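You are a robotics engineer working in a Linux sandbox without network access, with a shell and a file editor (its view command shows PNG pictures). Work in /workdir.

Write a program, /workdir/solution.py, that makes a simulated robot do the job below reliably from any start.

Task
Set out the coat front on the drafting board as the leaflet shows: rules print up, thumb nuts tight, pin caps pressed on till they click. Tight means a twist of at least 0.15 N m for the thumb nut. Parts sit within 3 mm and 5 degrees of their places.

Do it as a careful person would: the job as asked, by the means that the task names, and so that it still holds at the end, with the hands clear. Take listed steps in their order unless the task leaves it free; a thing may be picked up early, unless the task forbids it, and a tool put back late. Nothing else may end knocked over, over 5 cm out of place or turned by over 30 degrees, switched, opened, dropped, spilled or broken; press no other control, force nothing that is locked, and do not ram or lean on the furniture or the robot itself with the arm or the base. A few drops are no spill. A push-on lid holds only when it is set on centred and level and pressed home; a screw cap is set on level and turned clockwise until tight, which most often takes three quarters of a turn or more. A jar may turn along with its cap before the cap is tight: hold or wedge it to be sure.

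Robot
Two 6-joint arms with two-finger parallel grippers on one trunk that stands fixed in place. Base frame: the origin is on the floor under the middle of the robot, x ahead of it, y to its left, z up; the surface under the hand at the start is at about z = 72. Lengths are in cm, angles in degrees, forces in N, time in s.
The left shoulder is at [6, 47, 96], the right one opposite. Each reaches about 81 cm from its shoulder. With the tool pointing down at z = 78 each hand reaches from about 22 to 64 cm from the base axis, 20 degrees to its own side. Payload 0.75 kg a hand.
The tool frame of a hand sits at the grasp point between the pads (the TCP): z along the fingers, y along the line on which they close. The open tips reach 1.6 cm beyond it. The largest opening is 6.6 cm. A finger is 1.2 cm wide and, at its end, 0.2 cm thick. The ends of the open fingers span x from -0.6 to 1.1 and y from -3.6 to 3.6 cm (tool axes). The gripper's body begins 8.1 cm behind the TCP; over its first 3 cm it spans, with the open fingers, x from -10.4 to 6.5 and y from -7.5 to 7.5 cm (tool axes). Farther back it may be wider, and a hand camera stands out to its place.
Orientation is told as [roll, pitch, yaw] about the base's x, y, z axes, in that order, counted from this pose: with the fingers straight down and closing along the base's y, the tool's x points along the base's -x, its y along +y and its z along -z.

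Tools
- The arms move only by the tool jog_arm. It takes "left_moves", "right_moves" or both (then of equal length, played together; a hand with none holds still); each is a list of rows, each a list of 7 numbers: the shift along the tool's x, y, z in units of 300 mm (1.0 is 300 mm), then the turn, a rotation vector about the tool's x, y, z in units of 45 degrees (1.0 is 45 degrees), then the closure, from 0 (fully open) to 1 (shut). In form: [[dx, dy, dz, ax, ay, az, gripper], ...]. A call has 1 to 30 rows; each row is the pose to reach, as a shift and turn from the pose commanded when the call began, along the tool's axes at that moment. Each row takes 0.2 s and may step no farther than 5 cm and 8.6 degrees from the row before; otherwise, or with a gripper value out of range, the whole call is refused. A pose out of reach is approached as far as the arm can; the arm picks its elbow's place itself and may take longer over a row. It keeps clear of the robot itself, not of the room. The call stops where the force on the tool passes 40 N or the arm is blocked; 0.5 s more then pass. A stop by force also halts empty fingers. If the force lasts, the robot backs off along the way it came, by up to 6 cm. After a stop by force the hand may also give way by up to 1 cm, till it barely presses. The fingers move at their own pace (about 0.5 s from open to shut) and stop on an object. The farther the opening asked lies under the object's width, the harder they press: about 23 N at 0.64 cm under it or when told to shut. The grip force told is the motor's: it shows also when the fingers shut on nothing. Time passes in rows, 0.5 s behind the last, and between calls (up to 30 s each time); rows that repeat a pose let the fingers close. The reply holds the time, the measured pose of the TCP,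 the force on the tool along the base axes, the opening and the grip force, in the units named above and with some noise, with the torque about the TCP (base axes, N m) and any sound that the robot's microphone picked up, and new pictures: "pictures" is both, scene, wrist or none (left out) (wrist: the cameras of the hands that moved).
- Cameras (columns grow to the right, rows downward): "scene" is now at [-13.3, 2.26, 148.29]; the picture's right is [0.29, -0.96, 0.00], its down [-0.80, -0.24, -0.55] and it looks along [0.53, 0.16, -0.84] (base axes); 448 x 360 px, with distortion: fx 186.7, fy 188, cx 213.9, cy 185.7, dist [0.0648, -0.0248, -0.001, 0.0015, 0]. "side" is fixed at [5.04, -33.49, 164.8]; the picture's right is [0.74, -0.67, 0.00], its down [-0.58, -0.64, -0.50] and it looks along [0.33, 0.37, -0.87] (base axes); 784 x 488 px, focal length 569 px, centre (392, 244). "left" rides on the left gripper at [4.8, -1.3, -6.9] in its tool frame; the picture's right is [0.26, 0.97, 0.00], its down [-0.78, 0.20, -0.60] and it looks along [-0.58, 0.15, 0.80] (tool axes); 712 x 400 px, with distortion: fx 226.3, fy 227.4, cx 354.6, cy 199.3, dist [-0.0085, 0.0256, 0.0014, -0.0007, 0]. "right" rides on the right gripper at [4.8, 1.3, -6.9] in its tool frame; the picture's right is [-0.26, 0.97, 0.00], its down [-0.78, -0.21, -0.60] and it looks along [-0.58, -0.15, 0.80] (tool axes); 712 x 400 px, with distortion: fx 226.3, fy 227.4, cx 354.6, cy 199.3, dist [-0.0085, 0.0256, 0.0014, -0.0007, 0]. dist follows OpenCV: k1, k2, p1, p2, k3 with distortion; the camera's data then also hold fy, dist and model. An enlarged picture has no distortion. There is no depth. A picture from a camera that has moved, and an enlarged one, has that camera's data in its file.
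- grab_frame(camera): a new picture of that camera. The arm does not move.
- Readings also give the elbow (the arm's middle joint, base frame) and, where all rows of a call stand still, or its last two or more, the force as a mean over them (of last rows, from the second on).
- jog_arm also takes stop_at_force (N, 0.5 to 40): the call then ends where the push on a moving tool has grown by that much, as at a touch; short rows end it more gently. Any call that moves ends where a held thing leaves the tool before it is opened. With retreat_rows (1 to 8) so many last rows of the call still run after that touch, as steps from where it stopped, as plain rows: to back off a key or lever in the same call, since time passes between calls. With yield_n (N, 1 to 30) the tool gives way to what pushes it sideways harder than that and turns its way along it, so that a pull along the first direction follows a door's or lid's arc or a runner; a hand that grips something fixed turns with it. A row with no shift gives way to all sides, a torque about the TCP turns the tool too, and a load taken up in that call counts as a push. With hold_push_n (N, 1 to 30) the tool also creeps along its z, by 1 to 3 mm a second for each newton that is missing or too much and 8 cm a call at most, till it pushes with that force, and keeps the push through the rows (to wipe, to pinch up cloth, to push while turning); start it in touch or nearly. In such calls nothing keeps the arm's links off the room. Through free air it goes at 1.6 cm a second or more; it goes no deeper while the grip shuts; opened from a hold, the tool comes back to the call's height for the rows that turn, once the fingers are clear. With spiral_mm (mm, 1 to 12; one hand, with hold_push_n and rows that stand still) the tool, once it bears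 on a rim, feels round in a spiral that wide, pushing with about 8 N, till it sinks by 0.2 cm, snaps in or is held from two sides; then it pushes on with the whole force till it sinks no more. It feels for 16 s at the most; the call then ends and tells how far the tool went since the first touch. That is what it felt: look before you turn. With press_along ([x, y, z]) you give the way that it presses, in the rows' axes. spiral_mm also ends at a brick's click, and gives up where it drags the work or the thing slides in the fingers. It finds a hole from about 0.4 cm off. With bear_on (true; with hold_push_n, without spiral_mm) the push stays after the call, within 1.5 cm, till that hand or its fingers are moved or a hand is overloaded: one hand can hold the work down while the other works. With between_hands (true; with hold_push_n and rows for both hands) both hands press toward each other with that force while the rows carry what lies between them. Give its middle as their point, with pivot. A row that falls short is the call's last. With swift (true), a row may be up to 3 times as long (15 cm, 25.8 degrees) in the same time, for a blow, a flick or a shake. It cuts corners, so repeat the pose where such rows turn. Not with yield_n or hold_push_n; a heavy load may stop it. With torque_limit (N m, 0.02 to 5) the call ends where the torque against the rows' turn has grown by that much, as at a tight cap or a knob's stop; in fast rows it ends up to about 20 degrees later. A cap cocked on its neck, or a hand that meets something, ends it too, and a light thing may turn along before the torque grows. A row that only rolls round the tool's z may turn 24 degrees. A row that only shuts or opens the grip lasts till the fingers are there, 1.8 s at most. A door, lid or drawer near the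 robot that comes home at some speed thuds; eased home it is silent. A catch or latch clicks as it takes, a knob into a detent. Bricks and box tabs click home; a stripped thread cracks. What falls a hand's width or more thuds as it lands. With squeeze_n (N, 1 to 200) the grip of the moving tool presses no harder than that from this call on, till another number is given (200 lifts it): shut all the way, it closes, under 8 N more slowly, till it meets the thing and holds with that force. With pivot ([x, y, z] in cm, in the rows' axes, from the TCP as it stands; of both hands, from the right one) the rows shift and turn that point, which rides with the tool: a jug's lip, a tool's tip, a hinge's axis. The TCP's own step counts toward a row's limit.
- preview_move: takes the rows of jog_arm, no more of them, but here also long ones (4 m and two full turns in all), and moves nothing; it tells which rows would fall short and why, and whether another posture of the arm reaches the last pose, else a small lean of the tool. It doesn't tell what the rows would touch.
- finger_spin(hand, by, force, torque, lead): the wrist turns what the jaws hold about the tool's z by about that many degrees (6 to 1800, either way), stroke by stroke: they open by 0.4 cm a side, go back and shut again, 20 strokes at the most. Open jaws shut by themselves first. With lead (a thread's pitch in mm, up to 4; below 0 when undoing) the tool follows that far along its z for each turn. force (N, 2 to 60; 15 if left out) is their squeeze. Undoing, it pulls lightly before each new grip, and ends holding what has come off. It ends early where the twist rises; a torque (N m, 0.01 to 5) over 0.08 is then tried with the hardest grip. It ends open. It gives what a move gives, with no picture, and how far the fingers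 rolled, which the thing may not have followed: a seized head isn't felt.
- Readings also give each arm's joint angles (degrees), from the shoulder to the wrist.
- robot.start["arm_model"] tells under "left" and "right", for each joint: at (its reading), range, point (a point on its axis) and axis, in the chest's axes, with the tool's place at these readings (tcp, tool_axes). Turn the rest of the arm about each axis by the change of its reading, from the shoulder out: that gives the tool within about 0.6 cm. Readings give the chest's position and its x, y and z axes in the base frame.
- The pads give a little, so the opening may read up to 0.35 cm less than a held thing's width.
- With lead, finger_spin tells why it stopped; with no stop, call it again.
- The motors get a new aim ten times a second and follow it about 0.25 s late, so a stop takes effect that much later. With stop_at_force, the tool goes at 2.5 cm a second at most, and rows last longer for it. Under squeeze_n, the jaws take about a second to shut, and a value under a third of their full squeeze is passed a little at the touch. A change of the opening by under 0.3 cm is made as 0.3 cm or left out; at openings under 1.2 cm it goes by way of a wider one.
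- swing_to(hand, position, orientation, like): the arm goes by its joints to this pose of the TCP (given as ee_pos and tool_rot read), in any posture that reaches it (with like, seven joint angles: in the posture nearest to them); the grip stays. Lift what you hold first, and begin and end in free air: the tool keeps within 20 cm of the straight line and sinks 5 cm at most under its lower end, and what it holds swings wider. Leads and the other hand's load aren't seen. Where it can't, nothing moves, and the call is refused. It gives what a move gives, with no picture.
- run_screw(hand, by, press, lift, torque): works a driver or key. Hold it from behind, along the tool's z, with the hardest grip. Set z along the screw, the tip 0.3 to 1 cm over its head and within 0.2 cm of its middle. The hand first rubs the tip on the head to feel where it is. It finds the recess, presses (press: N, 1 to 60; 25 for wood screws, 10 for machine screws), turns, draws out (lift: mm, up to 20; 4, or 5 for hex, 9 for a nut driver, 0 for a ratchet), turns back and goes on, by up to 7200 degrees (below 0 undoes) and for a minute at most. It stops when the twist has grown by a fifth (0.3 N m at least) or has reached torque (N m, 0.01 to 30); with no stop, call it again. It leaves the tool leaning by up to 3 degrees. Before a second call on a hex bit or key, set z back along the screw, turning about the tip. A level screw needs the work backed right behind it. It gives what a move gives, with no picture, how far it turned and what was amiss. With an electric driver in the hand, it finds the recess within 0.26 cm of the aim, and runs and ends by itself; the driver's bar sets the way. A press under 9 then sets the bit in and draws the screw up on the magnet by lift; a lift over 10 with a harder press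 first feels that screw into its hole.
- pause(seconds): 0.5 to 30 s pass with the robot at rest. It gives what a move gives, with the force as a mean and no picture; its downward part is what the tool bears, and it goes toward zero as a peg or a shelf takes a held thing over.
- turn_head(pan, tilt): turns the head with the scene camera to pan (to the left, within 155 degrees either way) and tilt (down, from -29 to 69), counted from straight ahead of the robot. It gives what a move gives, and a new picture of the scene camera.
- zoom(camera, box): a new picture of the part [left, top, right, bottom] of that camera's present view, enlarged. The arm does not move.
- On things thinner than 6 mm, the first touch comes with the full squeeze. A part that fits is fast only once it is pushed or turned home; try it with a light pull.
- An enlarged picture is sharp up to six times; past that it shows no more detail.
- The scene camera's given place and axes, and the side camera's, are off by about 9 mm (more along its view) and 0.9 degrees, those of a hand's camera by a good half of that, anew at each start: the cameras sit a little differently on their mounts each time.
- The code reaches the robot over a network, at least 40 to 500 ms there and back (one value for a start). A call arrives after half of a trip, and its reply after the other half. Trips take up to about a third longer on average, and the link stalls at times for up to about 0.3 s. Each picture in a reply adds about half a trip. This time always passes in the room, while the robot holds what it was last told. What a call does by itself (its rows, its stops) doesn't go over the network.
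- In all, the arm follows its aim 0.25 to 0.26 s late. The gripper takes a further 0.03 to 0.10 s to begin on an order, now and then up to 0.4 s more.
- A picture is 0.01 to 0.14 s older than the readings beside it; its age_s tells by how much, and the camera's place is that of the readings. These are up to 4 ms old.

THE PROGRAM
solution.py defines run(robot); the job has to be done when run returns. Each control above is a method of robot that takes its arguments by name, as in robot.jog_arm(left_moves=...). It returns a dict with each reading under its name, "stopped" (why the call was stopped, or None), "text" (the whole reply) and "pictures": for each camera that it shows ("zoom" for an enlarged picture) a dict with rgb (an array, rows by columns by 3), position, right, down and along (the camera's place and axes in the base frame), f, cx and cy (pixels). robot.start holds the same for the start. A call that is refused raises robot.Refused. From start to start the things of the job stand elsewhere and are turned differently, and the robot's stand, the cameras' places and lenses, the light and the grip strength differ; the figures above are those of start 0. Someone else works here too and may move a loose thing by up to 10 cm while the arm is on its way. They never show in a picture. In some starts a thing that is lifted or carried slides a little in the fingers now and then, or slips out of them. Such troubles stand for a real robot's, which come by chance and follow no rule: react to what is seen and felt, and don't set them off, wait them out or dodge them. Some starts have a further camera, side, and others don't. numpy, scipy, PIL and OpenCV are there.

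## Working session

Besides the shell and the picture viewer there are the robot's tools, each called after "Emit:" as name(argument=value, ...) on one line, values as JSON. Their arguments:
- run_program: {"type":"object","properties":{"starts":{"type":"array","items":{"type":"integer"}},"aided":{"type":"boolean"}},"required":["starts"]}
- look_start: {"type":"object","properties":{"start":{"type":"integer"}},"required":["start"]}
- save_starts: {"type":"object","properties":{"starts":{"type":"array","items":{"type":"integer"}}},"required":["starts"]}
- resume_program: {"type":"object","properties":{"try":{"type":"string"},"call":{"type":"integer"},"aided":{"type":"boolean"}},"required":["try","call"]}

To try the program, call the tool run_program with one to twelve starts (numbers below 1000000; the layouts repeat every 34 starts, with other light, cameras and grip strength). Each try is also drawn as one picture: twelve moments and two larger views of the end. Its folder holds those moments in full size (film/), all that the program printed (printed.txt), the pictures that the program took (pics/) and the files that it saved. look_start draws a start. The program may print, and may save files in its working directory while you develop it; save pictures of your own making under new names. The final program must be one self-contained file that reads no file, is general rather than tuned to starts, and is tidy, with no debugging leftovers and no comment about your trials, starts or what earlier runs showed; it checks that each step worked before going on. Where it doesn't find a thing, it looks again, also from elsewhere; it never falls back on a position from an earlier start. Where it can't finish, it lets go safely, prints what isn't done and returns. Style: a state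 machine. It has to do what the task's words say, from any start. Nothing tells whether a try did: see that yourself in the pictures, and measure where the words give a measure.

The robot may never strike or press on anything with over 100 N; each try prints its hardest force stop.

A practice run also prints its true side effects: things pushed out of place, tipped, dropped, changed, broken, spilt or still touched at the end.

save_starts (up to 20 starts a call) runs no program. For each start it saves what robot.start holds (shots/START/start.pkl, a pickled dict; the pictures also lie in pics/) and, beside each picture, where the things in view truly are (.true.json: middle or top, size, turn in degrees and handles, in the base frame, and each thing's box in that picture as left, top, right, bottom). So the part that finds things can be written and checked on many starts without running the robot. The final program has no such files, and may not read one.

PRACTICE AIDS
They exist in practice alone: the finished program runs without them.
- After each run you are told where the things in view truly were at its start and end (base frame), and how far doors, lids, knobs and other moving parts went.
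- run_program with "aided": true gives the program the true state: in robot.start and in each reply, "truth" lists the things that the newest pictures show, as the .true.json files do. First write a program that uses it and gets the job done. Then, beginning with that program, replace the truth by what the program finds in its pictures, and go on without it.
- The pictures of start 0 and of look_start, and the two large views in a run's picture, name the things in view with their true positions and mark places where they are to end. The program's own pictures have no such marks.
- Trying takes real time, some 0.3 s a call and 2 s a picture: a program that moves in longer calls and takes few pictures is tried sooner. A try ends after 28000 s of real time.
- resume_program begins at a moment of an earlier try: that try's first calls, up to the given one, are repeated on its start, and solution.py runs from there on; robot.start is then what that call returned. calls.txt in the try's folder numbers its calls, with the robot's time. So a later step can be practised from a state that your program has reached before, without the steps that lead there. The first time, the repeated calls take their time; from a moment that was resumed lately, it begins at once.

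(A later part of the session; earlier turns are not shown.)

```bash
cd /workdir && cat src/50_parts.py
```

```text
# ----------------------------------------------------------------------------
# What the parts look like. A part's frame: middle of its underside, z up
# ----------------------------------------------------------------------------

SPINS = np.arange(0, -360, -10) * DEG  # clockwise, as a nut is screwed on


class Shape:
    """An edge model with a colour: log red and log blue over green, which sheen pales and glare may whiten."""
    OUTLINE, CREASE, HOLE, BARE = range(4)
    shade = 0.0  # how much darker it may be where it is expected than where it is sought

    def __init__(self, name, chroma, palest, levels=(0, 9), glare=0.0):
        self.name, self.chroma = name, np.array(chroma, np.float32)
        self.palest, self.levels, self.glare = palest, levels, glare

    def likeness(self, logs, slack=1.0):
        chroma, level = logs[..., ::2] - logs[..., 1:2], logs.mean(-1)
        share = np.clip(chroma @ self.chroma / (self.chroma @ self.chroma + 1e-9), self.palest, 1.5)
        darkest, brightest = self.levels[0] - self.shade * (slack > 1), self.levels[1]
        off = ((chroma - share[..., None] * self.chroma) ** 2).sum(-1) + (level - np.clip(level, darkest, brightest)) ** 2
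        spread = slack * (0.09 + 0.07 * share * np.linalg.norm(self.chroma))
        like = np.exp(-0.5 * off / spread ** 2) * np.minimum(0.3 + share, 1) ** 2
        return like if slack == 1 else np.maximum(like, self.glare * np.clip((logs.min(-1) - 4.95) / 0.35, 0, 1))

    def tint(self, view, points):
        """How like the colour the picture is at those of the points that it shows."""
        points = points[view.shows(points)]
        if not len(points):
            return 0.0
        return float(self.likeness(view.sample(view.log, view.project(points)[None]), 1.7).mean())

    def image(self, view):
        return view.log

    def score(self, profiles, at, kinds, scale):
        logs = cv2.blur(profiles, (3, 1))
        level, like = np.exp(logs), self.likeness(logs, 2.3)
        bright = level.mean(-1)
        step = np.linalg.norm(level[:, at - 2] - level[:, at + 2], axis=-1)
        inside, outside = np.maximum(like[:, at - 4], like[:, at - 7]), like[:, at + 5]
        member = np.clip(inside * 3, 0.4, 1)
        darker = np.clip(3 * (1 - bright[:, at + 3] / bright[:, at - 3]), 0, 1)
        gate = np.choose(kinds[:, None], [member * np.clip(1.3 - outside / (inside + 0.02), 0.2, 1),
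                                          member * 0.6, member * (0.3 + 0.7 * darker), np.full(inside.shape, 0.5)])
        contrast = step / (np.maximum(bright[:, at - 4], bright[:, at + 4]) + 20)
        return step, np.clip((contrast - 0.04) / 0.2, 0, 1) * gate

    def fit(self, view, T, prior, reaches, anchor=None):
        fit = fit_edges(view, self, T, prior, reaches, anchor)
        fit.merit = self.merit(view, fit) if fit.seen else 0.0
        fit.inputs = (self.name, T, prior, reaches, anchor, fit.T, fit.merit)  #D
        return fit

    def best_fit(self, view, T, prior, starts=8, reaches=(6, 3, 2)):
        """The best of several fits begun around T, as far off as the prior allows."""
        random = np.random.default_rng(0)
        best = self.fit(view, T, prior, reaches)
        for jolt in random.multivariate_normal(np.zeros(6), np.linalg.inv(prior), starts):
            if best.merit < 0.9:
                best = max(best, self.fit(view, nudged(T, jolt), prior, reaches, T))
        return best

    def middle_of(self, T):
        return apply(T, self.middle)

    def doubt(self, T, level, height, degrees):
        """Information matrix of a resting part's pose that is known to within so many cm and degrees."""
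        lever = twists_about(self.middle_of(T), T[:3, :3], T[:3, 3])
        lever[:3, :3] = np.eye(3)
        spread = np.r_[level, level, height, np.minimum(self.looseness * degrees, 15) * DEG]
        return np.linalg.inv(lever * spread ** 2 @ lever.T)


class Plate(Shape):
    """A flat rule with holes."""
    height, shade = 0.5, 0.9
    leeway = 0.25  # how much too high the fingers may take it

    def __init__(self, name, outline, spine, width, holes, *colour):
        super().__init__(name, *colour)
        self.outline, self.spine, self.width = outline, np.array(spine), width
        self.holes = np.c_[holes, np.zeros((len(holes), 2))]
        self.rim = polyline(outline, 0.3, True)
        self.bores = np.vstack([polyline(circle(hole[:2], 0.355, 12, 0, -2 * np.pi), 1, True) for hole in self.holes])
        self.radius = np.linalg.norm(outline, axis=1).max()
        cells = grid(np.arange(-15, 15, 0.13), np.arange(-5, 2, 0.13), [self.height])
        depth = np.array([cv2.pointPolygonTest(np.float32(outline), (x, y), True) for x, y, _ in cells])
        self.surface, self.inner = cells[depth > 0], cells[depth > 0.25][::11]
        self.middle = self.surface.mean(0) - UP * self.height / 2
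        self.hull = self.rim[::4, :3]
        self.straight = len(outline) == 4
        self.reversible = self.straight and abs(sum(holes)) < 0.1
        self.looseness = np.array([0.05 if self.straight else 0.4, 0.6, 1])
        self.holds, self.hold_costs = self.grasps()

    def grasps(self):
        """Tool poses, in the part's frame, that pinch it edge to edge, and what speaks against each."""
        at, flip, tilt = grid(np.arange(len(self.spine)), [0, 180], np.arange(-50, 51, 5)).T
        yaw = heading(np.gradient(self.spine, axis=0).T)[at] + flip * DEG
        R = tool_down(yaw, tilt * DEG)
        tips = np.c_[self.spine[at], FINGER[-1, 1] * np.abs(np.sin(tilt * DEG)) - 0.05]
        unseen = ((tips[:, None] - self.hull) * rot(2, yaw)[:, None, :, 0]).sum(2).max(1) - 5.5
        offset = np.linalg.norm(tips[:, :2] - self.middle[:2], axis=1)
        return poses(R, tips - R @ [PAD, 0, TIP])[:, None], (offset / 6) ** 2 + np.maximum(unseen, 0) / 8

    def edges(self, view, T):
        top, bottom = (view.project(apply(T, self.rim[:, :3] + z * UP)) for z in (self.height, 0))
        facing = ((apply(inv(T), view.camera[:3, 3]) - self.rim[:, :3]) * self.rim[:, 6:]).sum(1) > 0
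        run = view.project(apply(T, self.rim[:, :3] + 0.01 * self.rim[:, 3:6])) - bottom
        depth = np.abs(((top - bottom) * run[:, ::-1]) @ [1, -1]) / (np.linalg.norm(run, axis=1) + 1e-9)
        deep = facing & (depth > 3)
        groups = [(self.rim[~facing], 1, self.OUTLINE), (self.rim[facing & ~deep], 0.5, self.OUTLINE),
                  (self.rim[deep], 0, self.OUTLINE), (self.rim[deep], 1, self.CREASE), (self.bores, 1, self.HOLE)]
        return visible(view, T, [(rows + np.r_[0, 0, share * self.height, np.zeros(6)], kind) for rows, share, kind in groups])

    def merit(self, view, fit):
        """From 0 to 1: how well outline, holes and colour bear the fit out."""
        outline, holes = (fit.agrees[fit.kinds == kind] for kind in (self.OUTLINE, self.HOLE))
        fit.in_sight = len(outline) / len(self.rim)
        fit.parts = outline.sum() / (len(outline) + 2), holes.sum() / (len(holes) + 1), self.tint(view, apply(fit.T, self.inner))  #D
        return (outline.sum() / (len(outline) + 2) * min(1.0, 0.4 + 0.85 * hole_share(fit))
                * min(1.0, 0.3 + 1.3 * self.tint(view, apply(fit.T, self.inner))))

    def paint(self, mask, view, T):
        for z in (0, self.height):
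            fill(mask, view.project(apply(T, self.rim[:, :3] + z * UP)))

    def guesses(self, view, centre, half):
        """Poses within half of centre at which the colour matches the outline; best first."""
        scale, size = 3, int(3 * self.radius + 6)
        plan, points = likeness_plan(self, view, centre + self.height * UP, half + size / scale, scale)
        found = []
        for yaw in np.arange(0, 180 if self.straight else 360, 4) * DEG if (plan > 0.3).sum() > 30 else ():
            drawing = np.zeros((2 * size + 1, 2 * size + 1), np.float32)
            fill(drawing, (self.outline @ rot(2, yaw)[:2, :2].T * scale)[:, ::-1] + size)
            around = cv2.dilate(drawing, np.ones((5, 5))) - drawing
            match = cv2.matchTemplate(plan, drawing / drawing.sum() - 0.8 * around / around.sum(), cv2.TM_CCORR)
            found += [(value, yaw, points[row + size, column + size]) for value, row, column in peaks(match, 2, 5)]
        result = []
        for value, yaw, point in sorted(found, key=lambda entry: -entry[0]):
            if value > 0.06 and len(result) < 4 and all(np.linalg.norm(point - T[:3, 3]) > 2.5 for T in result):
                result.append(flat(*point[:2], centre[2], yaw))
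        return result

    def detect(self, view, centre, half):
        """Fits of the part within half of centre, which is at the height of what it lies on."""
        fits = []
        for guess in self.guesses(view, centre, half):
            fit = self.fit(view, guess, self.doubt(guess, 1.5, 0.8, 6), (10, 5, 3, 2))
            if self.straight and fit.merit > 0.12:
                fit = self.slid(view, fit)
            fits.append(fit)
        return fits

    def slid(self, view, fit):
        """The best fit of a straight rule that is slid along itself, or turned end for end."""
        steps = np.arange(-6, 6.1, 0.15)
        ring = np.c_[circle((0, 0), 0.6, 8), np.full(8, self.height)]
        end = np.abs(self.outline[0, 0])
        marks = [(hole + self.height * UP, hole + ring) for hole in self.holes]
        marks += [([side * (end + 0.45), 0, self.height], [[side * (end - 0.3), 0, self.height]]) for side in (-1, 1)]
        for T in [fit.T] + [fit.T @ flat(0, 0, 0, np.pi)] * (not self.reversible):
            contrast = np.zeros(len(steps))
            for bare, coloured in marks:
                points = apply(T, np.vstack([bare, coloured]) + steps[:, None, None] * [1, 0, 0])
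                like = self.likeness(logs := view.sample(view.log, view.project(points)), 1.7)
                apart = np.minimum(np.abs(logs[:, 1:] - logs[:, :1]).max(2), 0.4)
                contrast += (like[:, 1:] * apart).mean(1) * view.shows(points[:, 0])
            for step in steps[np.argmax(contrast)], 0:
                fit = max(fit, self.fit(view, T @ flat(step, 0, 0), self.doubt(T, 0.5, 0.8, 3), (6, 3, 2)),
                          key=lambda each: each.merit + hole_share(each))
        return fit


class Round(Shape):
    """A turned part: a coloured body and what sticks out below it, each given by its profile of (radius, z)."""
    looseness = np.array([1, 1, 15])

    def __init__(self, name, profiles, sides, top, bottom, *colour):
        super().__init__(name, *colour)
        self.sides = sides
        self.pieces = [np.vstack([np.c_[circle((0, 0), r, sides), np.full(sides, z)] for r, z in profile]) for profile in profiles]
        self.radius, self.base, self.height = self.pieces[0][:, 0].max(), profiles[0][0][1], profiles[0][-1][1]
        self.width, self.middle, self.holes = 2 * self.radius, UP * (self.base + self.height) / 2, np.zeros((1, 3))
        self.leeway = 0.7 * (self.height - self.base) / 2
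        self.faces = [[(polyline(circle((0, 0), abs(r), sides)[::int(np.sign(r))], 0.14, True) + np.r_[z * UP, np.zeros(6)],
                        self.CREASE if r > 0 else self.HOLE) for r in radii] for radii, z in ((top, self.height), (bottom, 0))]
        cells = grid(*[np.arange(-1.3, 1.31, 0.13)] * 2, np.linspace(0, self.height, 21))
        bounds = np.array([point for profile in profiles[::-1] for point in profile]).T
        self.surface = cells[np.hypot(*cells.T[:2]) <= np.interp(cells[:, 2], bounds[1], bounds[0])]
        self.inner = self.middle + grid(*[[-0.45, 0, 0.45]] * 2, [-0.2, 0.2]) * self.radius
        self.hull = np.vstack(self.pieces)[::sides // 4]
        tilt, above = grid(np.arange(-180, 180, 5) * DEG, [0, 0.55] if self.height > 2 else [0]).T[..., None]
        R = tool_down(SPINS, tilt)
        self.holds = poses(R, self.middle + above[..., None] * UP - R @ [PAD, 0, TIP - 0.35])
        self.hold_costs = 8 * above.ravel()

    def hulls(self, view, T):
        for piece in self.pieces:
            pixels = view.project(apply(T, piece)).astype(np.float32)
            order = cv2.convexHull(pixels, returnPoints=False).ravel()
            yield piece[order], pixels[order]

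    def edges(self, view, T):
        hulls, groups = list(self.hulls(view, T)), []
        eye = apply(inv(T), view.camera[:3, 3])[2]
        in_front = 0 if eye > self.base else len(hulls) - 1

        def depth_in(hull, rows):
            return np.array([cv2.pointPolygonTest(hull[1], tuple(u), True) for u in view.project(apply(T, rows[:, :3]))])

        for k, (corners, _) in enumerate(hulls):
            steps = np.roll(corners, -1, 0) - corners
            ends = np.cumsum(np.linalg.norm(steps, axis=1))
            marks = np.arange(0.07, ends[-1], 0.14)
            at = np.searchsorted(ends, marks)
            along = steps[at] / np.linalg.norm(steps[at], axis=1, keepdims=True)
            points = corners[at] + steps[at] - along * (ends[at] - marks)[:, None]
            rows = np.c_[points, along, points - corners.mean(0)]
            if k != in_front:
                rows = rows[depth_in(hulls[in_front], rows) < -1.5]
            groups.append((rows, self.BARE if k else self.OUTLINE))
        if not -1 < eye < self.height + 1:
            groups += [(rows[depth_in(hulls[0], rows) > 3], kind) for rows, kind in self.faces[int(eye < 0)]]
        return visible(view, T, groups)

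    def merit(self, view, fit):
        """From 0 to 1: how well outline, other edges and colour bear the fit out."""
        outline, others = fit.agrees[fit.kinds == self.OUTLINE], fit.agrees[fit.kinds != self.OUTLINE]
        fit.in_sight = view.shows(apply(fit.T, self.hull)).mean()
        fit.parts = outline.sum() / (len(outline) + 2), (others.sum() + 3) / (len(others) + 4), self.tint(view, apply(fit.T, self.inner))  #D
        return (outline.sum() / (len(outline) + 2) * min(1.0, 0.6 + 0.5 * (others.sum() + 3) / (len(others) + 4))
                * min(1.0, 0.35 + 1.5 * self.tint(view, apply(fit.T, self.inner))))

    def paint(self, mask, view, T):
        for _, pixels in self.hulls(view, T):
            fill(mask, pixels)

    def spots(self, view, centre, half):
        """Middles of round patches of the colour within half of centre; best first."""
        scale = 5
        plan, points = likeness_plan(self, view, centre + self.middle, half, scale)
        blob = cv2.GaussianBlur(plan, (0, 0), 0.55 * self.radius * scale) - cv2.GaussianBlur(plan, (0, 0), 1.5 * self.radius * scale)
        return [points[row, column] for value, row, column in peaks(blob, 12, int(1.6 * self.radius * scale)) if value > 0.07]

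    def attitudes(self, view, middle, reaches, spread=0.8):
        """Fits of the part around a middle: upright, upside down and lying in every direction."""
        turns = [np.eye(3), rot(0, np.pi)] + [rot(2, yaw) @ rot(1, np.pi / 2) for yaw in np.arange(12) * 30 * DEG]
        for k, R in enumerate(turns):
            T = pose(R, middle - R @ self.middle)
            yield self.fit(view, T, self.doubt(T, spread, spread, 2 if k < 2 else 12), reaches)

    def flipped(self, T):
        return T @ pose(rot(0, np.pi), 2 * self.middle)

    def support(self, fit):
        """Ranks rival attitudes: edges beyond the outline count for one, and none reaches below the table."""
        others = fit.agrees[fit.kinds != self.OUTLINE]
        sunk = max(0, TABLE_Z - 0.5 - apply(fit.T, self.hull)[:, 2].min())
        return fit.merit + 0.1 * np.tanh((2.5 * others.sum() - 1.5 * len(others)) / 20) + 0.02 * fit.T[2, 2] - 0.2 * sunk

    def detect(self, view, centre, half):
        """Fits of the part within half of centre, which is at the height of what it lies on."""
        fits = []
        for spot in self.spots(view, centre, half):
            tried = []
            for fit in self.attitudes(view, spot, (5, 3, 2)):
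                tried.append(fit)
                if not 0.25 < tried[0].merit < 0.8:
                    break
            fits.append(max(tried, key=self.support))
        return fits


def hole_share(fit):
    holes = fit.agrees[fit.kinds == Shape.HOLE]
    return holes.sum() / (len(holes) + 1)


def visible(view, T, groups):
    """Edge points in sight as fit_edges takes them, from groups of (rows, kind)."""
    rows = np.vstack([group for group, _ in groups])
    kinds = np.concatenate([np.full(len(group), kind) for group, kind in groups])
    seen = view.shows(apply(T, rows[:, :3]), 0.08)
    return rows[seen, :3], rows[seen, 3:6], rows[seen, 6:], kinds[seen]


def fill(mask, pixels):
    cv2.fillPoly(mask, [np.round(np.clip(pixels, -3000, 3000) * 16).astype(np.int32)], 1, shift=4)


def peaks(image, count, apart):
    image = image.copy()
    for _ in range(count):
        row, column = np.unravel_index(image.argmax(), image.shape)
        yield image[row, column], row, column
        cv2.circle(image, (int(column), int(row)), apart, -1, -1)


def likeness_plan(shape, view, centre, half, scale):
    """Seen from above, how like the shape's colour each point is; 0 where it is out of sight."""
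    logs, points = view.plan(view.log, centre, half, scale)
    coarse = points[::3, ::3]
    seen = view.shows(coarse.reshape(-1, 3), 0.3).reshape(coarse.shape[:2]).astype(np.float32)
    return (shape.likeness(logs) * cv2.resize(seen, logs.shape[:2])).astype(np.float32), points


def armhole(*colour):
    t = np.linspace(0, 1, 60)[:, None]
    spine = (1 - t) ** 3 * [-5.7, 0] + 3 * t * (1 - t) * ((1 - t) * [-2.17, -6.9] + t * [2.73, -1.15]) + t ** 3 * [5.7, 0]
    mask = np.zeros((700, 1600), np.uint8)
    for centre, radius in [(point, 0.7) for point in spine] + [(spine[0], 1.05), (spine[-1], 1.05)]:
        cv2.circle(mask, tuple(np.round((centre + [8, 5]) * 100).astype(int).tolist()), round(radius * 100), 1, -1)
    contour = cv2.findContours(mask, cv2.RETR_EXTERNAL, cv2.CHAIN_APPROX_NONE)[0][0]
    outline = cv2.approxPolyDP(contour, 1.6, True)[::-1, 0] / 100 - [8, 5]
    return Plate('armhole template', outline, spine[10:51:4], 1.4, [-5.7, 5.7], *colour)


def rule(name, length, holes, *colour):
    spine = [(x, 0) for x in np.linspace(-0.44, 0.44, 15) * length]
    return Plate(name, rectangle((0, 0), length, 2.0), spine, 2.0, holes, *colour)


LONG = rule('long rule', 28.8, [-13, -7.6, 1.6, 13], (0.59, -0.70), 0.65)
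TOP_RULE = rule('top rule', 16.2, [-6.5, -0.4, 6.5], (0, 0), 1, (5.2, 9))
CHEST_RULE = rule('chest rule', 16.2, [-6.5, 6.5], (0.85, -0.11), 0.4)
WAIST_RULE = rule('waist rule', 16.2, [-6.5, 6.5], (-0.42, 0.36), 0.4)
POCKET_RULE = rule('pocket rule', 16.2, [-6.5, 6.5], (0.09, -0.85), 0.3)
LAPEL = rule('lapel rule', 23.9, [-10.74, 10.74], (-0.6, -0.48), 0.6)
ARMHOLE = armhole((0.36, 0.62), 0.25)
NUT = Round('thumb nut', [[(1.3, 0.5), (1.3, 1.5)], [(0.6, 0), (0.6, 0.5)]], 12, [1.3, -0.33], [-0.33], (0.27, -1.15), 0.5, (0, 9), 0.6)
CAP = Round('pin cap', [[(0.8, 0), (0.8, 1.5), (0.773, 1.6), (0.7, 1.673), (0.6, 1.7)]], 32, [], [-0.33], (0.06, -0.07), 1, (3.0, 4.75))
PEG = Round('button peg', [[(0.8, 1.2), (0.8, 2.75), (0.767, 2.875), (0.675, 2.967), (0.55, 3.0)],
                           [(0.26, 0), (0.4, 0.1), (0.4, 1.2)]], 32, [], [], (0.45, 0.2), 0.22)
```

```bash
cd /workdir && cat src/60_scene.py src/70_plan.py src/debug.py
```

```text
# ----------------------------------------------------------------------------
# The scene: where the parts are, where they belong, and what stands in the way
# ----------------------------------------------------------------------------

STAND = (18.0, 84.0)  # x and z of the front edge of the robot's own stand


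class Thing:
    """A part that has been seen; place is set once it has been put there."""

    def __init__(self, shape, T, quality=1.0):
        self.shape, self.T, self.quality, self.place = shape, T, quality, None

    @property
    def middle(self):
        return self.shape.middle_of(self.T)

    def covers(self, point, margin):
        return np.linalg.norm(apply(self.T, self.shape.surface[::3])[:, :2] - point[:2], axis=1).min() < margin


class Place:
    """Where a part belongs. So far above that it first meets its pins or its hole (entry), is held by all of them
    (caught), and may be when let go (highest); margin is how far aside it may then seem."""

    def __init__(self, board, shape, x, y, z, yaw=0.0):
        self.board, self.shape, self.on_board = board, shape, flat(x, y, z, yaw)
        self.move, self.presses, self.settled, self.done = None, 0, False, False
        holes = apply(self.on_board, shape.holes)[:, :2]
        pins = [pin for pin in PINS if np.linalg.norm(holes - pin, axis=1).min() < 0.1]
        tips = [PINS[pin] for pin in pins]
        # The uppermost rule on a stud can hang on it by less than a picture shows.
        self.may_hang_on = [pin for pin in pins if isinstance(shape, Plate) and pin in STUDS and PINS[pin] - z < 1.4]
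        self.entry = max(tips, default=0) - z
        self.caught = {NUT: 0.72, CAP: 0.55}.get(shape, min(tips, default=0) - z - 0.45)
        self.highest = self.caught if shape in (NUT, CAP) else 0.4
        self.margin = {NUT: 0.13, CAP: 0.3, PEG: 0.3}.get(shape, 0.8)

    @property
    def T(self):
        return self.board.T @ self.on_board

    @property
    def poses(self):
        return [self.T] + [self.T @ flat(0, 0, 0, np.pi)] * (isinstance(self.shape, Plate) and self.shape.reversible)

    def gap(self, T):
        """How far above the place the highest hole of a part with this pose is; inf if the part isn't in line with it."""
        misses = [apply(T, self.shape.holes) - apply(home, self.shape.holes) for home in self.poses]
        return min((miss[:, 2].max() for miss in misses if T[2, 2] > 0.95 and np.abs(miss[:, :2]).max() < 0.25), default=np.inf)


def stretch(arms, place):
    """How far a place is from the nearer shoulder, seen from above."""
    return min(np.linalg.norm((place.T[:3, 3] - apply(arm.calibration.base(), arm.shoulder))[:2]) for arm in arms)


def leaflet(board, arms):
    """The places of all parts in the leaflet's order; within a step, the one farthest away comes first."""
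    lapel = np.array([[WAIST, FRONT], [TOP, -0.4]])
    steps = [[(LONG, 0.5, y, 0) for y in (SIDE, FRONT)],
             [(CHEST_RULE, CHEST, 0, 0.5, np.pi / 2), (TOP_RULE, TOP, 0, 0.5, np.pi / 2)],
             [(POCKET_RULE, POCKET, 0, 0.5, np.pi / 2), (WAIST_RULE, WAIST, 0, 0.5, np.pi / 2)],
             [(LAPEL, *lapel.mean(0), 1.0, heading(lapel[1] - lapel[0]))],
             [(ARMHOLE, (CHEST + TOP) / 2, SIDE, 1.0)],
             [(NUT, *pin, PINS[pin] - 0.8) for pin in STUDS],
             [(CAP, *pin, PINS[pin] - 0.8) for pin in PINS if pin not in STUDS],
             [(PEG, *hole, -PEG.base) for hole in BUTTONHOLES]]
    return [place for step in steps
            for place in sorted((Place(board, *entry) for entry in step), key=lambda place: -stretch(arms, place))]


def at_rest(shape, T):
    """A fitted pose with a slight lean, which is mere noise, taken out."""
    axis = T[:3, 2]
    if abs(axis[2]) < np.cos((1.5 if isinstance(shape, Plate) else 12) * DEG):
        return T
    R = turn(np.cross(axis, np.sign(axis[2]) * UP)) @ T[:3, :3]
    return pose(R, shape.middle_of(T) - R @ shape.middle)


class Terrain:
    """How high things stand, on a grid: exactly, widened by three margins, and with room for unknown
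    things around the parts and the board; and where the table between the trays and the board is bare."""
    CELL, CORNER, SIZE = 0.2, np.array([0.0, -75.0]), (450, 800)

    def __init__(self, board, without=None):
        self.exact = np.full(self.SIZE, TABLE_Z, np.float32)
        corners = board.corners()
        cv2.fillPoly(self.exact, [self.cells(corners)[:, ::-1].copy()], BOARD_Z)
        clouds = [apply(thing.T, thing.shape.surface) for thing in board.things if thing is not without]
        clouds += [apply(board.T, grid([-0.2, 0, 0.2], [-0.2, 0, 0.2], [height]) + (*pin, 0)) for pin, height in PINS.items()]
        for cloud in clouds:
            np.maximum.at(self.exact, tuple(self.cells(cloud).T), cloud[:, 2])
        x, y = (self.CORNER[k] + np.indices(self.SIZE)[k] * self.CELL for k in (0, 1))
        behind = (x - corners[:, 0].max() - 7.5) * (np.abs(y - board.T[1, 3]) < 24)
        self.exact = np.maximum(self.exact, TABLE_Z + np.minimum(2 * behind, 36), dtype=np.float32)  # the leaflet
        self.tight, self.narrow, self.wide = map(self.widened, (0.2, 0.4, 1.4))
        self.roomy = np.maximum(self.wide, BOARD_Z)
        known, used = np.zeros(self.SIZE, np.uint8), np.zeros(self.SIZE, np.uint8)
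        lain_on = self.cells(np.vstack(board.found_at + [board.T[:3, 3]]))
        used[tuple(lain_on.T)] = 1
        cv2.fillConvexPoly(known, cv2.convexHull(np.vstack([lain_on, self.cells(np.vstack(clouds + [corners]))])[:, ::-1].copy()), 1)
        beyond, from_trays = (cv2.distanceTransform(1 - mask, cv2.DIST_L2, 3) * self.CELL for mask in (known, used))
        self.bare = (beyond == 0) & (from_trays > 5.5) & (self.wide == TABLE_Z)
        self.unknown = np.maximum(self.roomy, TABLE_Z + np.minimum(2.5 * (beyond - 3), 11))
        self.unknown[x < STAND[0] + 2.5] = STAND[1]

    def cells(self, points):
        return np.clip(np.rint((points[..., :2] - self.CORNER) / self.CELL).astype(np.int32), 0, np.int32(self.SIZE) - 1)

    def widened(self, margin):
        size = 2 * round(margin / self.CELL) + 1
        return cv2.dilate(self.exact, cv2.getStructuringElement(cv2.MORPH_ELLIPSE, (size, size)))

    def heights(self, layer, points):
        cells = self.cells(points)
        return layer[cells[..., 0], cells[..., 1]]

    def gap(self, layer, points):
        """How far each set of points keeps above a layer."""
        return (points[..., 2] - self.heights(layer, points)).min(-1)


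# ----------------------------------------------------------------------------
# Planning: which arm takes a part how, and where it puts it down on the way
# ----------------------------------------------------------------------------

PLAY = 1.3  # how much wider than a part the fingers open around it
Move = namedtuple('Move', 'arm source hold target final sweep')  # the target is in the board's frame


def effort(arm, terrain, T, fingers, floor=-np.inf, shoulder_limit=69.0):
    """How awkward each of many tool poses is; inf where the arm can't take it or would touch something."""
    q, span = arm.calibration.postures(T)
    cost = ((np.arccos(np.clip(-T[:, 2, 2], -1, 1)) / (28 * DEG)) ** 2 + np.exp(np.minimum(span - 59.3, 9) / 0.8)
            + np.exp((q[:, 1] / DEG - shoulder_limit + 1.5) / 1.5) + (q[:, 3] / (70 * DEG)) ** 2
            + (q[:, 5] / (160 * DEG)) ** 6 + np.exp((20 - q[:, 4] / DEG) / 5) + np.exp((q[:, 4] / DEG - 116) / 4))
    cost[~comfortable(q, span, 60.1, shoulder_limit)] = np.inf
    floor, open_to_it = np.broadcast_to(floor, len(T)), np.flatnonzero(np.isfinite(cost))
    for rows in np.array_split(open_to_it, len(open_to_it) // 3000 + 1):
        tips, body = carry(T[rows], fingers), carry(T[rows], BODY)
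        room = terrain.gap(terrain.roomy, body)
        free = (terrain.gap(terrain.tight, tips) > -0.15) & (tips[..., 2].min(1) > floor[rows] - 0.15) & (room > 0.3)
        free &= (apply(inv(arm.calibration.base()), body)[..., ::2] > np.add(STAND, 0.8)).any(2).all(1)
        cost[rows] += (np.where(free, 0, np.inf) + 8 * (terrain.gap(terrain.narrow, tips) < -0.15)
                       + 1.2 * np.clip(-terrain.gap(terrain.wide, tips), 0, 0.8)
                       + np.clip(2.5 - room, 0, 2) + 1.5 * np.maximum(-terrain.gap(terrain.unknown, body), 0))
    return cost


def hold_efforts(arm, terrain, shape, stations):
    """The effort of each hold of a part at each of its stations, by station, hold and spin."""
    upward = np.einsum('ni,csij->ncsj', stations[:, 2, :3], shape.holds[..., :3, :3])
    n, c, s = np.nonzero((upward[..., 2] < -0.5) & (np.abs(upward[..., 1]) < (0.5 if isinstance(shape, Plate) else 0.12)))
    floor = carry(stations, shape.hull)[..., 2].min(1)
    cost = np.full(upward.shape[:3], np.inf)
    cost[n, c, s] = effort(arm, terrain, stations[n] @ shape.holds[c, s], finger_points(shape.width - 0.1, PLAY), floor[n])
    return cost


def strokes(cost):
    """For a nut on its stud, by hold and spin: the effort and the length of the best stroke that begins there."""
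    worst = np.maximum.accumulate([np.roll(cost, -k, -1) for k in range(19)])[3:]
    sweeps = np.arange(3, 19) * 10 * DEG
    total = worst + 1.5 / sweeps[:, None, None]
    return total.min(0), sweeps[total.argmin(0)]


def spots_on(terrain, shape, layer, centres, turns, count):
    """For each turn, the first few poses with the middle over one of centres in which a part rests safely on layer."""
    directions, ground = circle((0, 0), 1, 8), centres[:1, 2]
    for R in turns if len(centres) else ():
        outline = (shape.surface[::7] - shape.middle) @ R.T
        footprints = centres[:, None] + outline
        level = terrain.heights(layer, footprints).max(1)
        bears = terrain.heights(terrain.exact, footprints) > level[:, None] - 0.05
        extents = outline[:, :2] @ directions.T
        stable = (np.where(bears[..., None], extents, 0).max(1) > 0.6 * extents.max(0)).all(1) & (level > ground - 0.1)
        stable &= level < ground + 1.1 if isinstance(shape, Plate) else bears.all(1) & (level < ground + 0.1)
        for k in np.flatnonzero(stable)[:count]:
            T = pose(R, centres[k] - R @ shape.middle)
            yield raised(T, level[k] - apply(T, shape.hull)[:, 2].min())


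def resting_spots(board, terrain, shape):
    """Poses between the arms, on the board or the bare table, where a part can be put down; and what speaks against each."""
    def nearest_first(centres, handicap=0):
        return centres[np.argsort(np.hypot(centres[:, 0] - SHOULDER[0], np.abs(centres[:, 1]) + SHOULDER[1]) + handicap)]

    cells = grid(np.arange(-15, 15.1, 1.5), np.arange(-10, 10.1, 1.25), [0])
    may_roll_off = (shape is PEG) & ((np.abs(cells[:, 0]) > -POCKET) | (np.abs(cells[:, 1]) > SIDE))
    on_board = nearest_first(apply(board.T, cells), 20 * may_roll_off)
    board_layer = terrain.widened(0.8)
    for hole in terrain.cells(apply(board.T, np.c_[BUTTONHOLES, [0, 0]])):
        cv2.circle(board_layer, hole[::-1].tolist(), 4, BOARD_Z + 3, -1)
    cells = grid(np.arange(25, 65, 2.0), np.arange(-15, 15, 1.25), [TABLE_Z])
    on_table, table_layer = nearest_first(cells[terrain.heights(terrain.bare, cells)]), np.where(terrain.bare, TABLE_Z, np.inf)
    if isinstance(shape, Plate):
        level = board.T[:3, :3] @ rot(2, np.arange(0, 180 if shape.straight else 360, 15) * DEG)
        choices = [(board_layer, on_board, level, 240 // len(level), 3.0)]
    else:
        level, lying = [np.eye(3)], rot(2, np.arange(12) * 30 * DEG) @ rot(1, np.pi / 2)
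        choices = [(board_layer, on_board, level, 30, 3.0), (board_layer, on_board, board.T[:3, :3] @ lying, 10, 5.0)]
    choices.append((table_layer, on_table, level, 20, 4.5))
    found = [(T, cost) for *where, cost in choices for T in spots_on(terrain, shape, *where)]
    return np.reshape([T for T, _ in found], (-1, 4, 4)), np.array([cost for _, cost in found])


def first_move(arms, board, thing, place, misses):
    """The first move on the cheapest way of a part to its place, or None; misses are grasps that have failed."""
    shape, terrain = thing.shape, Terrain(board, without=thing)
    source = thing.T
    if isinstance(shape, Round) and abs(source[2, 2]) < 0.97:
        source = spun(source, pose(rot(2, heading(source[:2, 2])) @ rot(1, np.arccos(source[2, 2]))))
    sunk = (BOARD_Z if board.under(thing.middle) else TABLE_Z) - apply(source, shape.hull)[:, 2].min()
    stations, first_spot = np.array([raised(source, np.clip(sunk, 0, 0.3))] + place.poses), 1 + len(place.poses)
    cost = np.array([hold_efforts(arm, terrain, shape, stations) for arm in arms])
    sweeps = np.zeros(cost[:, 1].shape)
    if shape is NUT:
        cost[:, 1], sweeps = zip(*map(strokes, cost[:, 1]))
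    grasps, tips = source @ shape.holds, grid([PAD], np.array([-0.5, 0.5]) * (shape.width + PLAY), [TIP])
    for miss in misses:
        apart = carry(grasps, tips)[..., None, :] - apply(miss, tips)
        cost[:, 0] += (np.exp(-(((grasps - miss) * [3, 3, 3, 0.4]) ** 2).sum((-1, -2)))
                       + np.exp(-(apart ** 2).sum(-1) / 1.5).sum((-1, -2)) / 2)
    to_go = np.r_[np.inf, np.zeros(len(place.poses))]
    best = cost.min(-1) + shape.hold_costs / 2
    if (best[:, :1] + best[:, 1:]).min() > 4:
        spots, spot_costs = resting_spots(board, terrain, shape)
        stations, to_go = np.concatenate([stations, spots]), np.r_[to_go, np.full(len(spots), np.inf)]
        cost = np.concatenate([cost, [hold_efforts(arm, terrain, shape, spots) for arm in arms]], 1)
        best = cost.min(-1) + shape.hold_costs / 2
        for _ in range(2):
            onward = (best + to_go[:, None]).min(1, keepdims=True)
            to_go[first_spot:] = spot_costs + (best[:, first_spot:] + onward).min((0, 2))
    total = best[:, :1] + best + to_go[:, None]
    if not np.isfinite(total.min()):
        return None
    a, n, c = np.unravel_index(total.argmin(), total.shape)
    take, put = cost[a, 0, c].argmin(), cost[a, n, c].argmin()
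    first_move.note = (total.min(), best[a, 0, c], best[a, n, c], to_go[n])  #D
    return Move(arms[a], source @ flat(0, 0, 0, SPINS[take]), shape.holds[c, 0],
                inv(board.T) @ stations[n] @ flat(0, 0, 0, SPINS[put]), n < first_spot, sweeps[a][c, put])


def pin_grip(arms, board, way):
    """The arm, and its pose in the board's frame, for drawing the board along way by a pin without turning it."""
    along = board.T[:3, :3].T @ way / np.linalg.norm(way)
    tips = np.array([(*pin, top - 1.3) for pin, top in PINS.items() if pin not in STUDS])
    k, yaw, tilt = grid(np.arange(len(tips)), heading(along) + np.array([-90, 90]) * DEG, np.arange(-30, 31, 5) * DEG).T
    R, tips = tool_down(yaw, tilt), tips[k.astype(int)]
    T, skew = board.T @ poses(R, tips - R @ [PAD, 0, TIP]), np.abs(np.cross(tips, along)[:, 2]) - 0.15 * tips @ along

    def candidates(arm):
        return T, np.where(comfortable(*arm.calibration.postures(pose(np.eye(3), 2 * way) @ T), 59.8), skew, np.inf)

    arm, grasp = easiest(arms, Terrain(board), candidates, finger_points(PIN_WIDTH + PLAY))
    return arm, inv(board.T) @ grasp if arm else None


def easiest(arms, terrain, candidates, fingers, favourite=None, **limits):
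    """The arm and tool pose of least effort; candidates gives each arm's poses and what speaks against them."""
    options = []
    for arm in arms:
        T, cost = candidates(arm)
        cost = cost + effort(arm, terrain, T, fingers, **limits) + 0.7 * (arm is not favourite)
        options.append((cost.min(), arm, T[cost.argmin()]))
    cost, arm, T = min(options, key=lambda option: option[0])
    return (arm, T) if np.isfinite(cost) else (None, None)

import pickle, time, os, sys, traceback
np.set_printoptions(precision=2, suppress=True, linewidth=200)
_OUT = open('out.txt', 'a') if not os.environ.get('OFFLINE') else None
_MOVES = []
_N = [0]
def log(*a):
    print(*a, file=_OUT, flush=True)
def lean(T): return round(np.arccos(np.clip(-T[2, 2], -1, 1)) / DEG)
def tw(d): return np.r_[d[:3] * 10, d[3:] / DEG]
def trace_move(arm, before, goal, terms, moved, free):
    _MOVES.append((arm.name, before, goal, arm.q, arm.command, terms, moved, free, arm.reply['time'], arm.force, arm.slack.x.copy()))
def dump(name, obj):
    pickle.dump(obj, open(name, 'wb'))
def keep(view, tag, *fits, **extra):
    view.marks = [f.marks for f in fits + (getattr(view, 'board_fit', None),) if hasattr(f, 'marks')]
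    _N[0] += 1
    os.makedirs('v', exist_ok=True)
    d = {k: v for k, v in view.__dict__.items() if k in ('focal', 'centre', 'dist', 'told', 'camera', 'tool', 'opening', 'q', 'mount', 'marks')}
    d['png'] = cv2.imencode('.png', view.rgb[..., ::-1])[1]
    d.update(extra); d['inputs'] = [f.inputs for f in fits if hasattr(f, 'inputs')]
    dump('v/%04d_%s.pkl' % (_N[0], tag), d)
    return _N[0]
def load(f):
    d = pickle.load(open(f, 'rb'))
    v = View.__new__(View)
    v.__dict__.update(d); v.covered = None
    v.rgb = np.ascontiguousarray(cv2.imdecode(d['png'], 1)[..., ::-1])
    v.log = np.log(v.rgb.astype(np.float32) + 12)
    return v
def drawn(v, z=1):
    im = cv2.resize(v.rgb[..., ::-1], None, fx=z, fy=z, interpolation=cv2.INTER_CUBIC)
    for u, ok in getattr(v, 'marks', []):
        for a, g in zip(u, ok):
            a = np.clip((a + .5) * z - .5, -50, 5000)
            cv2.circle(im, (int(round(a[0] * 16)), int(round(a[1] * 16))), 14, (255, 255, 0) if g else (0, 0, 255), -1, cv2.LINE_AA, 4)
    return im
class Counted:
    def __init__(self, robot):
        self._robot, self.start, self.Refused, self.n, self.last = robot, robot.start, robot.Refused, 0, robot.start
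    def __getattr__(self, name):
        def call(**a):
            self.n += 1
            try: r = getattr(self._robot, name)(**a)
            except self.Refused as e:
                log('REFUSED', name, e); raise
            if 'left_joint angles' in r: self.last = {k: r.get(k) for k in ('time', 'left_joint angles', 'right_joint angles')}
            t = r['text']
            _TEXT.write('#%d %s %s\n%s\n' % (self.n, name, {k: (len(v), np.round(v[-1], 4).tolist()) if k.endswith('_moves') else v for k, v in a.items()}, t)); _TEXT.flush()
            return r
        return call
_TEXT = open('text.txt', 'a') if not os.environ.get('OFFLINE') else None
def _key(r): return np.r_[r['time'], r['left_joint angles'], r['right_joint angles']]
def checkpoint(robot, state, tag=''):
    names = {id(v): k for k, v in globals().items() if isinstance(v, (type, Shape))}
    class P(pickle.Pickler):
        def persistent_id(self, o): return 'robot' if o is robot else ('drop' if isinstance(o, View) else names.get(id(o)))
    os.makedirs('ck', exist_ok=True)
    with open('ck/%05d.pkl' % robot.n, 'wb') as f: P(f).dump(state)
    with open('ck/index.txt', 'a') as f: print(robot.n, *_key(robot.last), file=f)
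    log('== checkpoint call', robot.n, 't', robot.last['time'], tag)
def restore(robot):
    import glob
    if robot.start['time'] < 1: return None
    best = (9e9,)
    for f in glob.glob('/workdir/runs/*/ck/index.txt'):
        for row in np.loadtxt(f, ndmin=2):
            best = min(best, (np.abs(row[1:] - _key(robot.start)).sum(), f, int(row[0])))
    log('restore', best)
    robot.n = best[2]
    return unpickle(best[1].replace('index.txt', '%05d.pkl' % best[2]), robot)
def unpickle(path, robot=None):
    class U(pickle.Unpickler):
        def persistent_load(self, k): return robot if k == 'robot' else None if k == 'drop' else globals()[k]
    return U(open(path, 'rb')).load()
STOP = [None]
def trace_state(job):
    r = job.robot
    if job.state.name in ('CHOOSE', 'TIGHTEN', 'RUN_DOWN', 'PRESS', 'PLAN', 'SEARCH', 'INSERT'): checkpoint(r, job, job.state.name + ' %d ' % sum(p.done for p in job.places) + (job.place.shape.name if job.place else ''))
    else: log('==', job.state.name, 'call', r.n, 't', r.last['time'])
    if STOP[0] and STOP[0](job): job.state = State.FINISH; STOP[0] = None
def debug_run(robot):
    robot = Counted(robot)
    job = restore(robot) or Job(robot)
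    try: job.run()
    except Exception:
        log(traceback.format_exc()); print(traceback.format_exc()[-600:])
    dump('moves.pkl', _MOVES)
```

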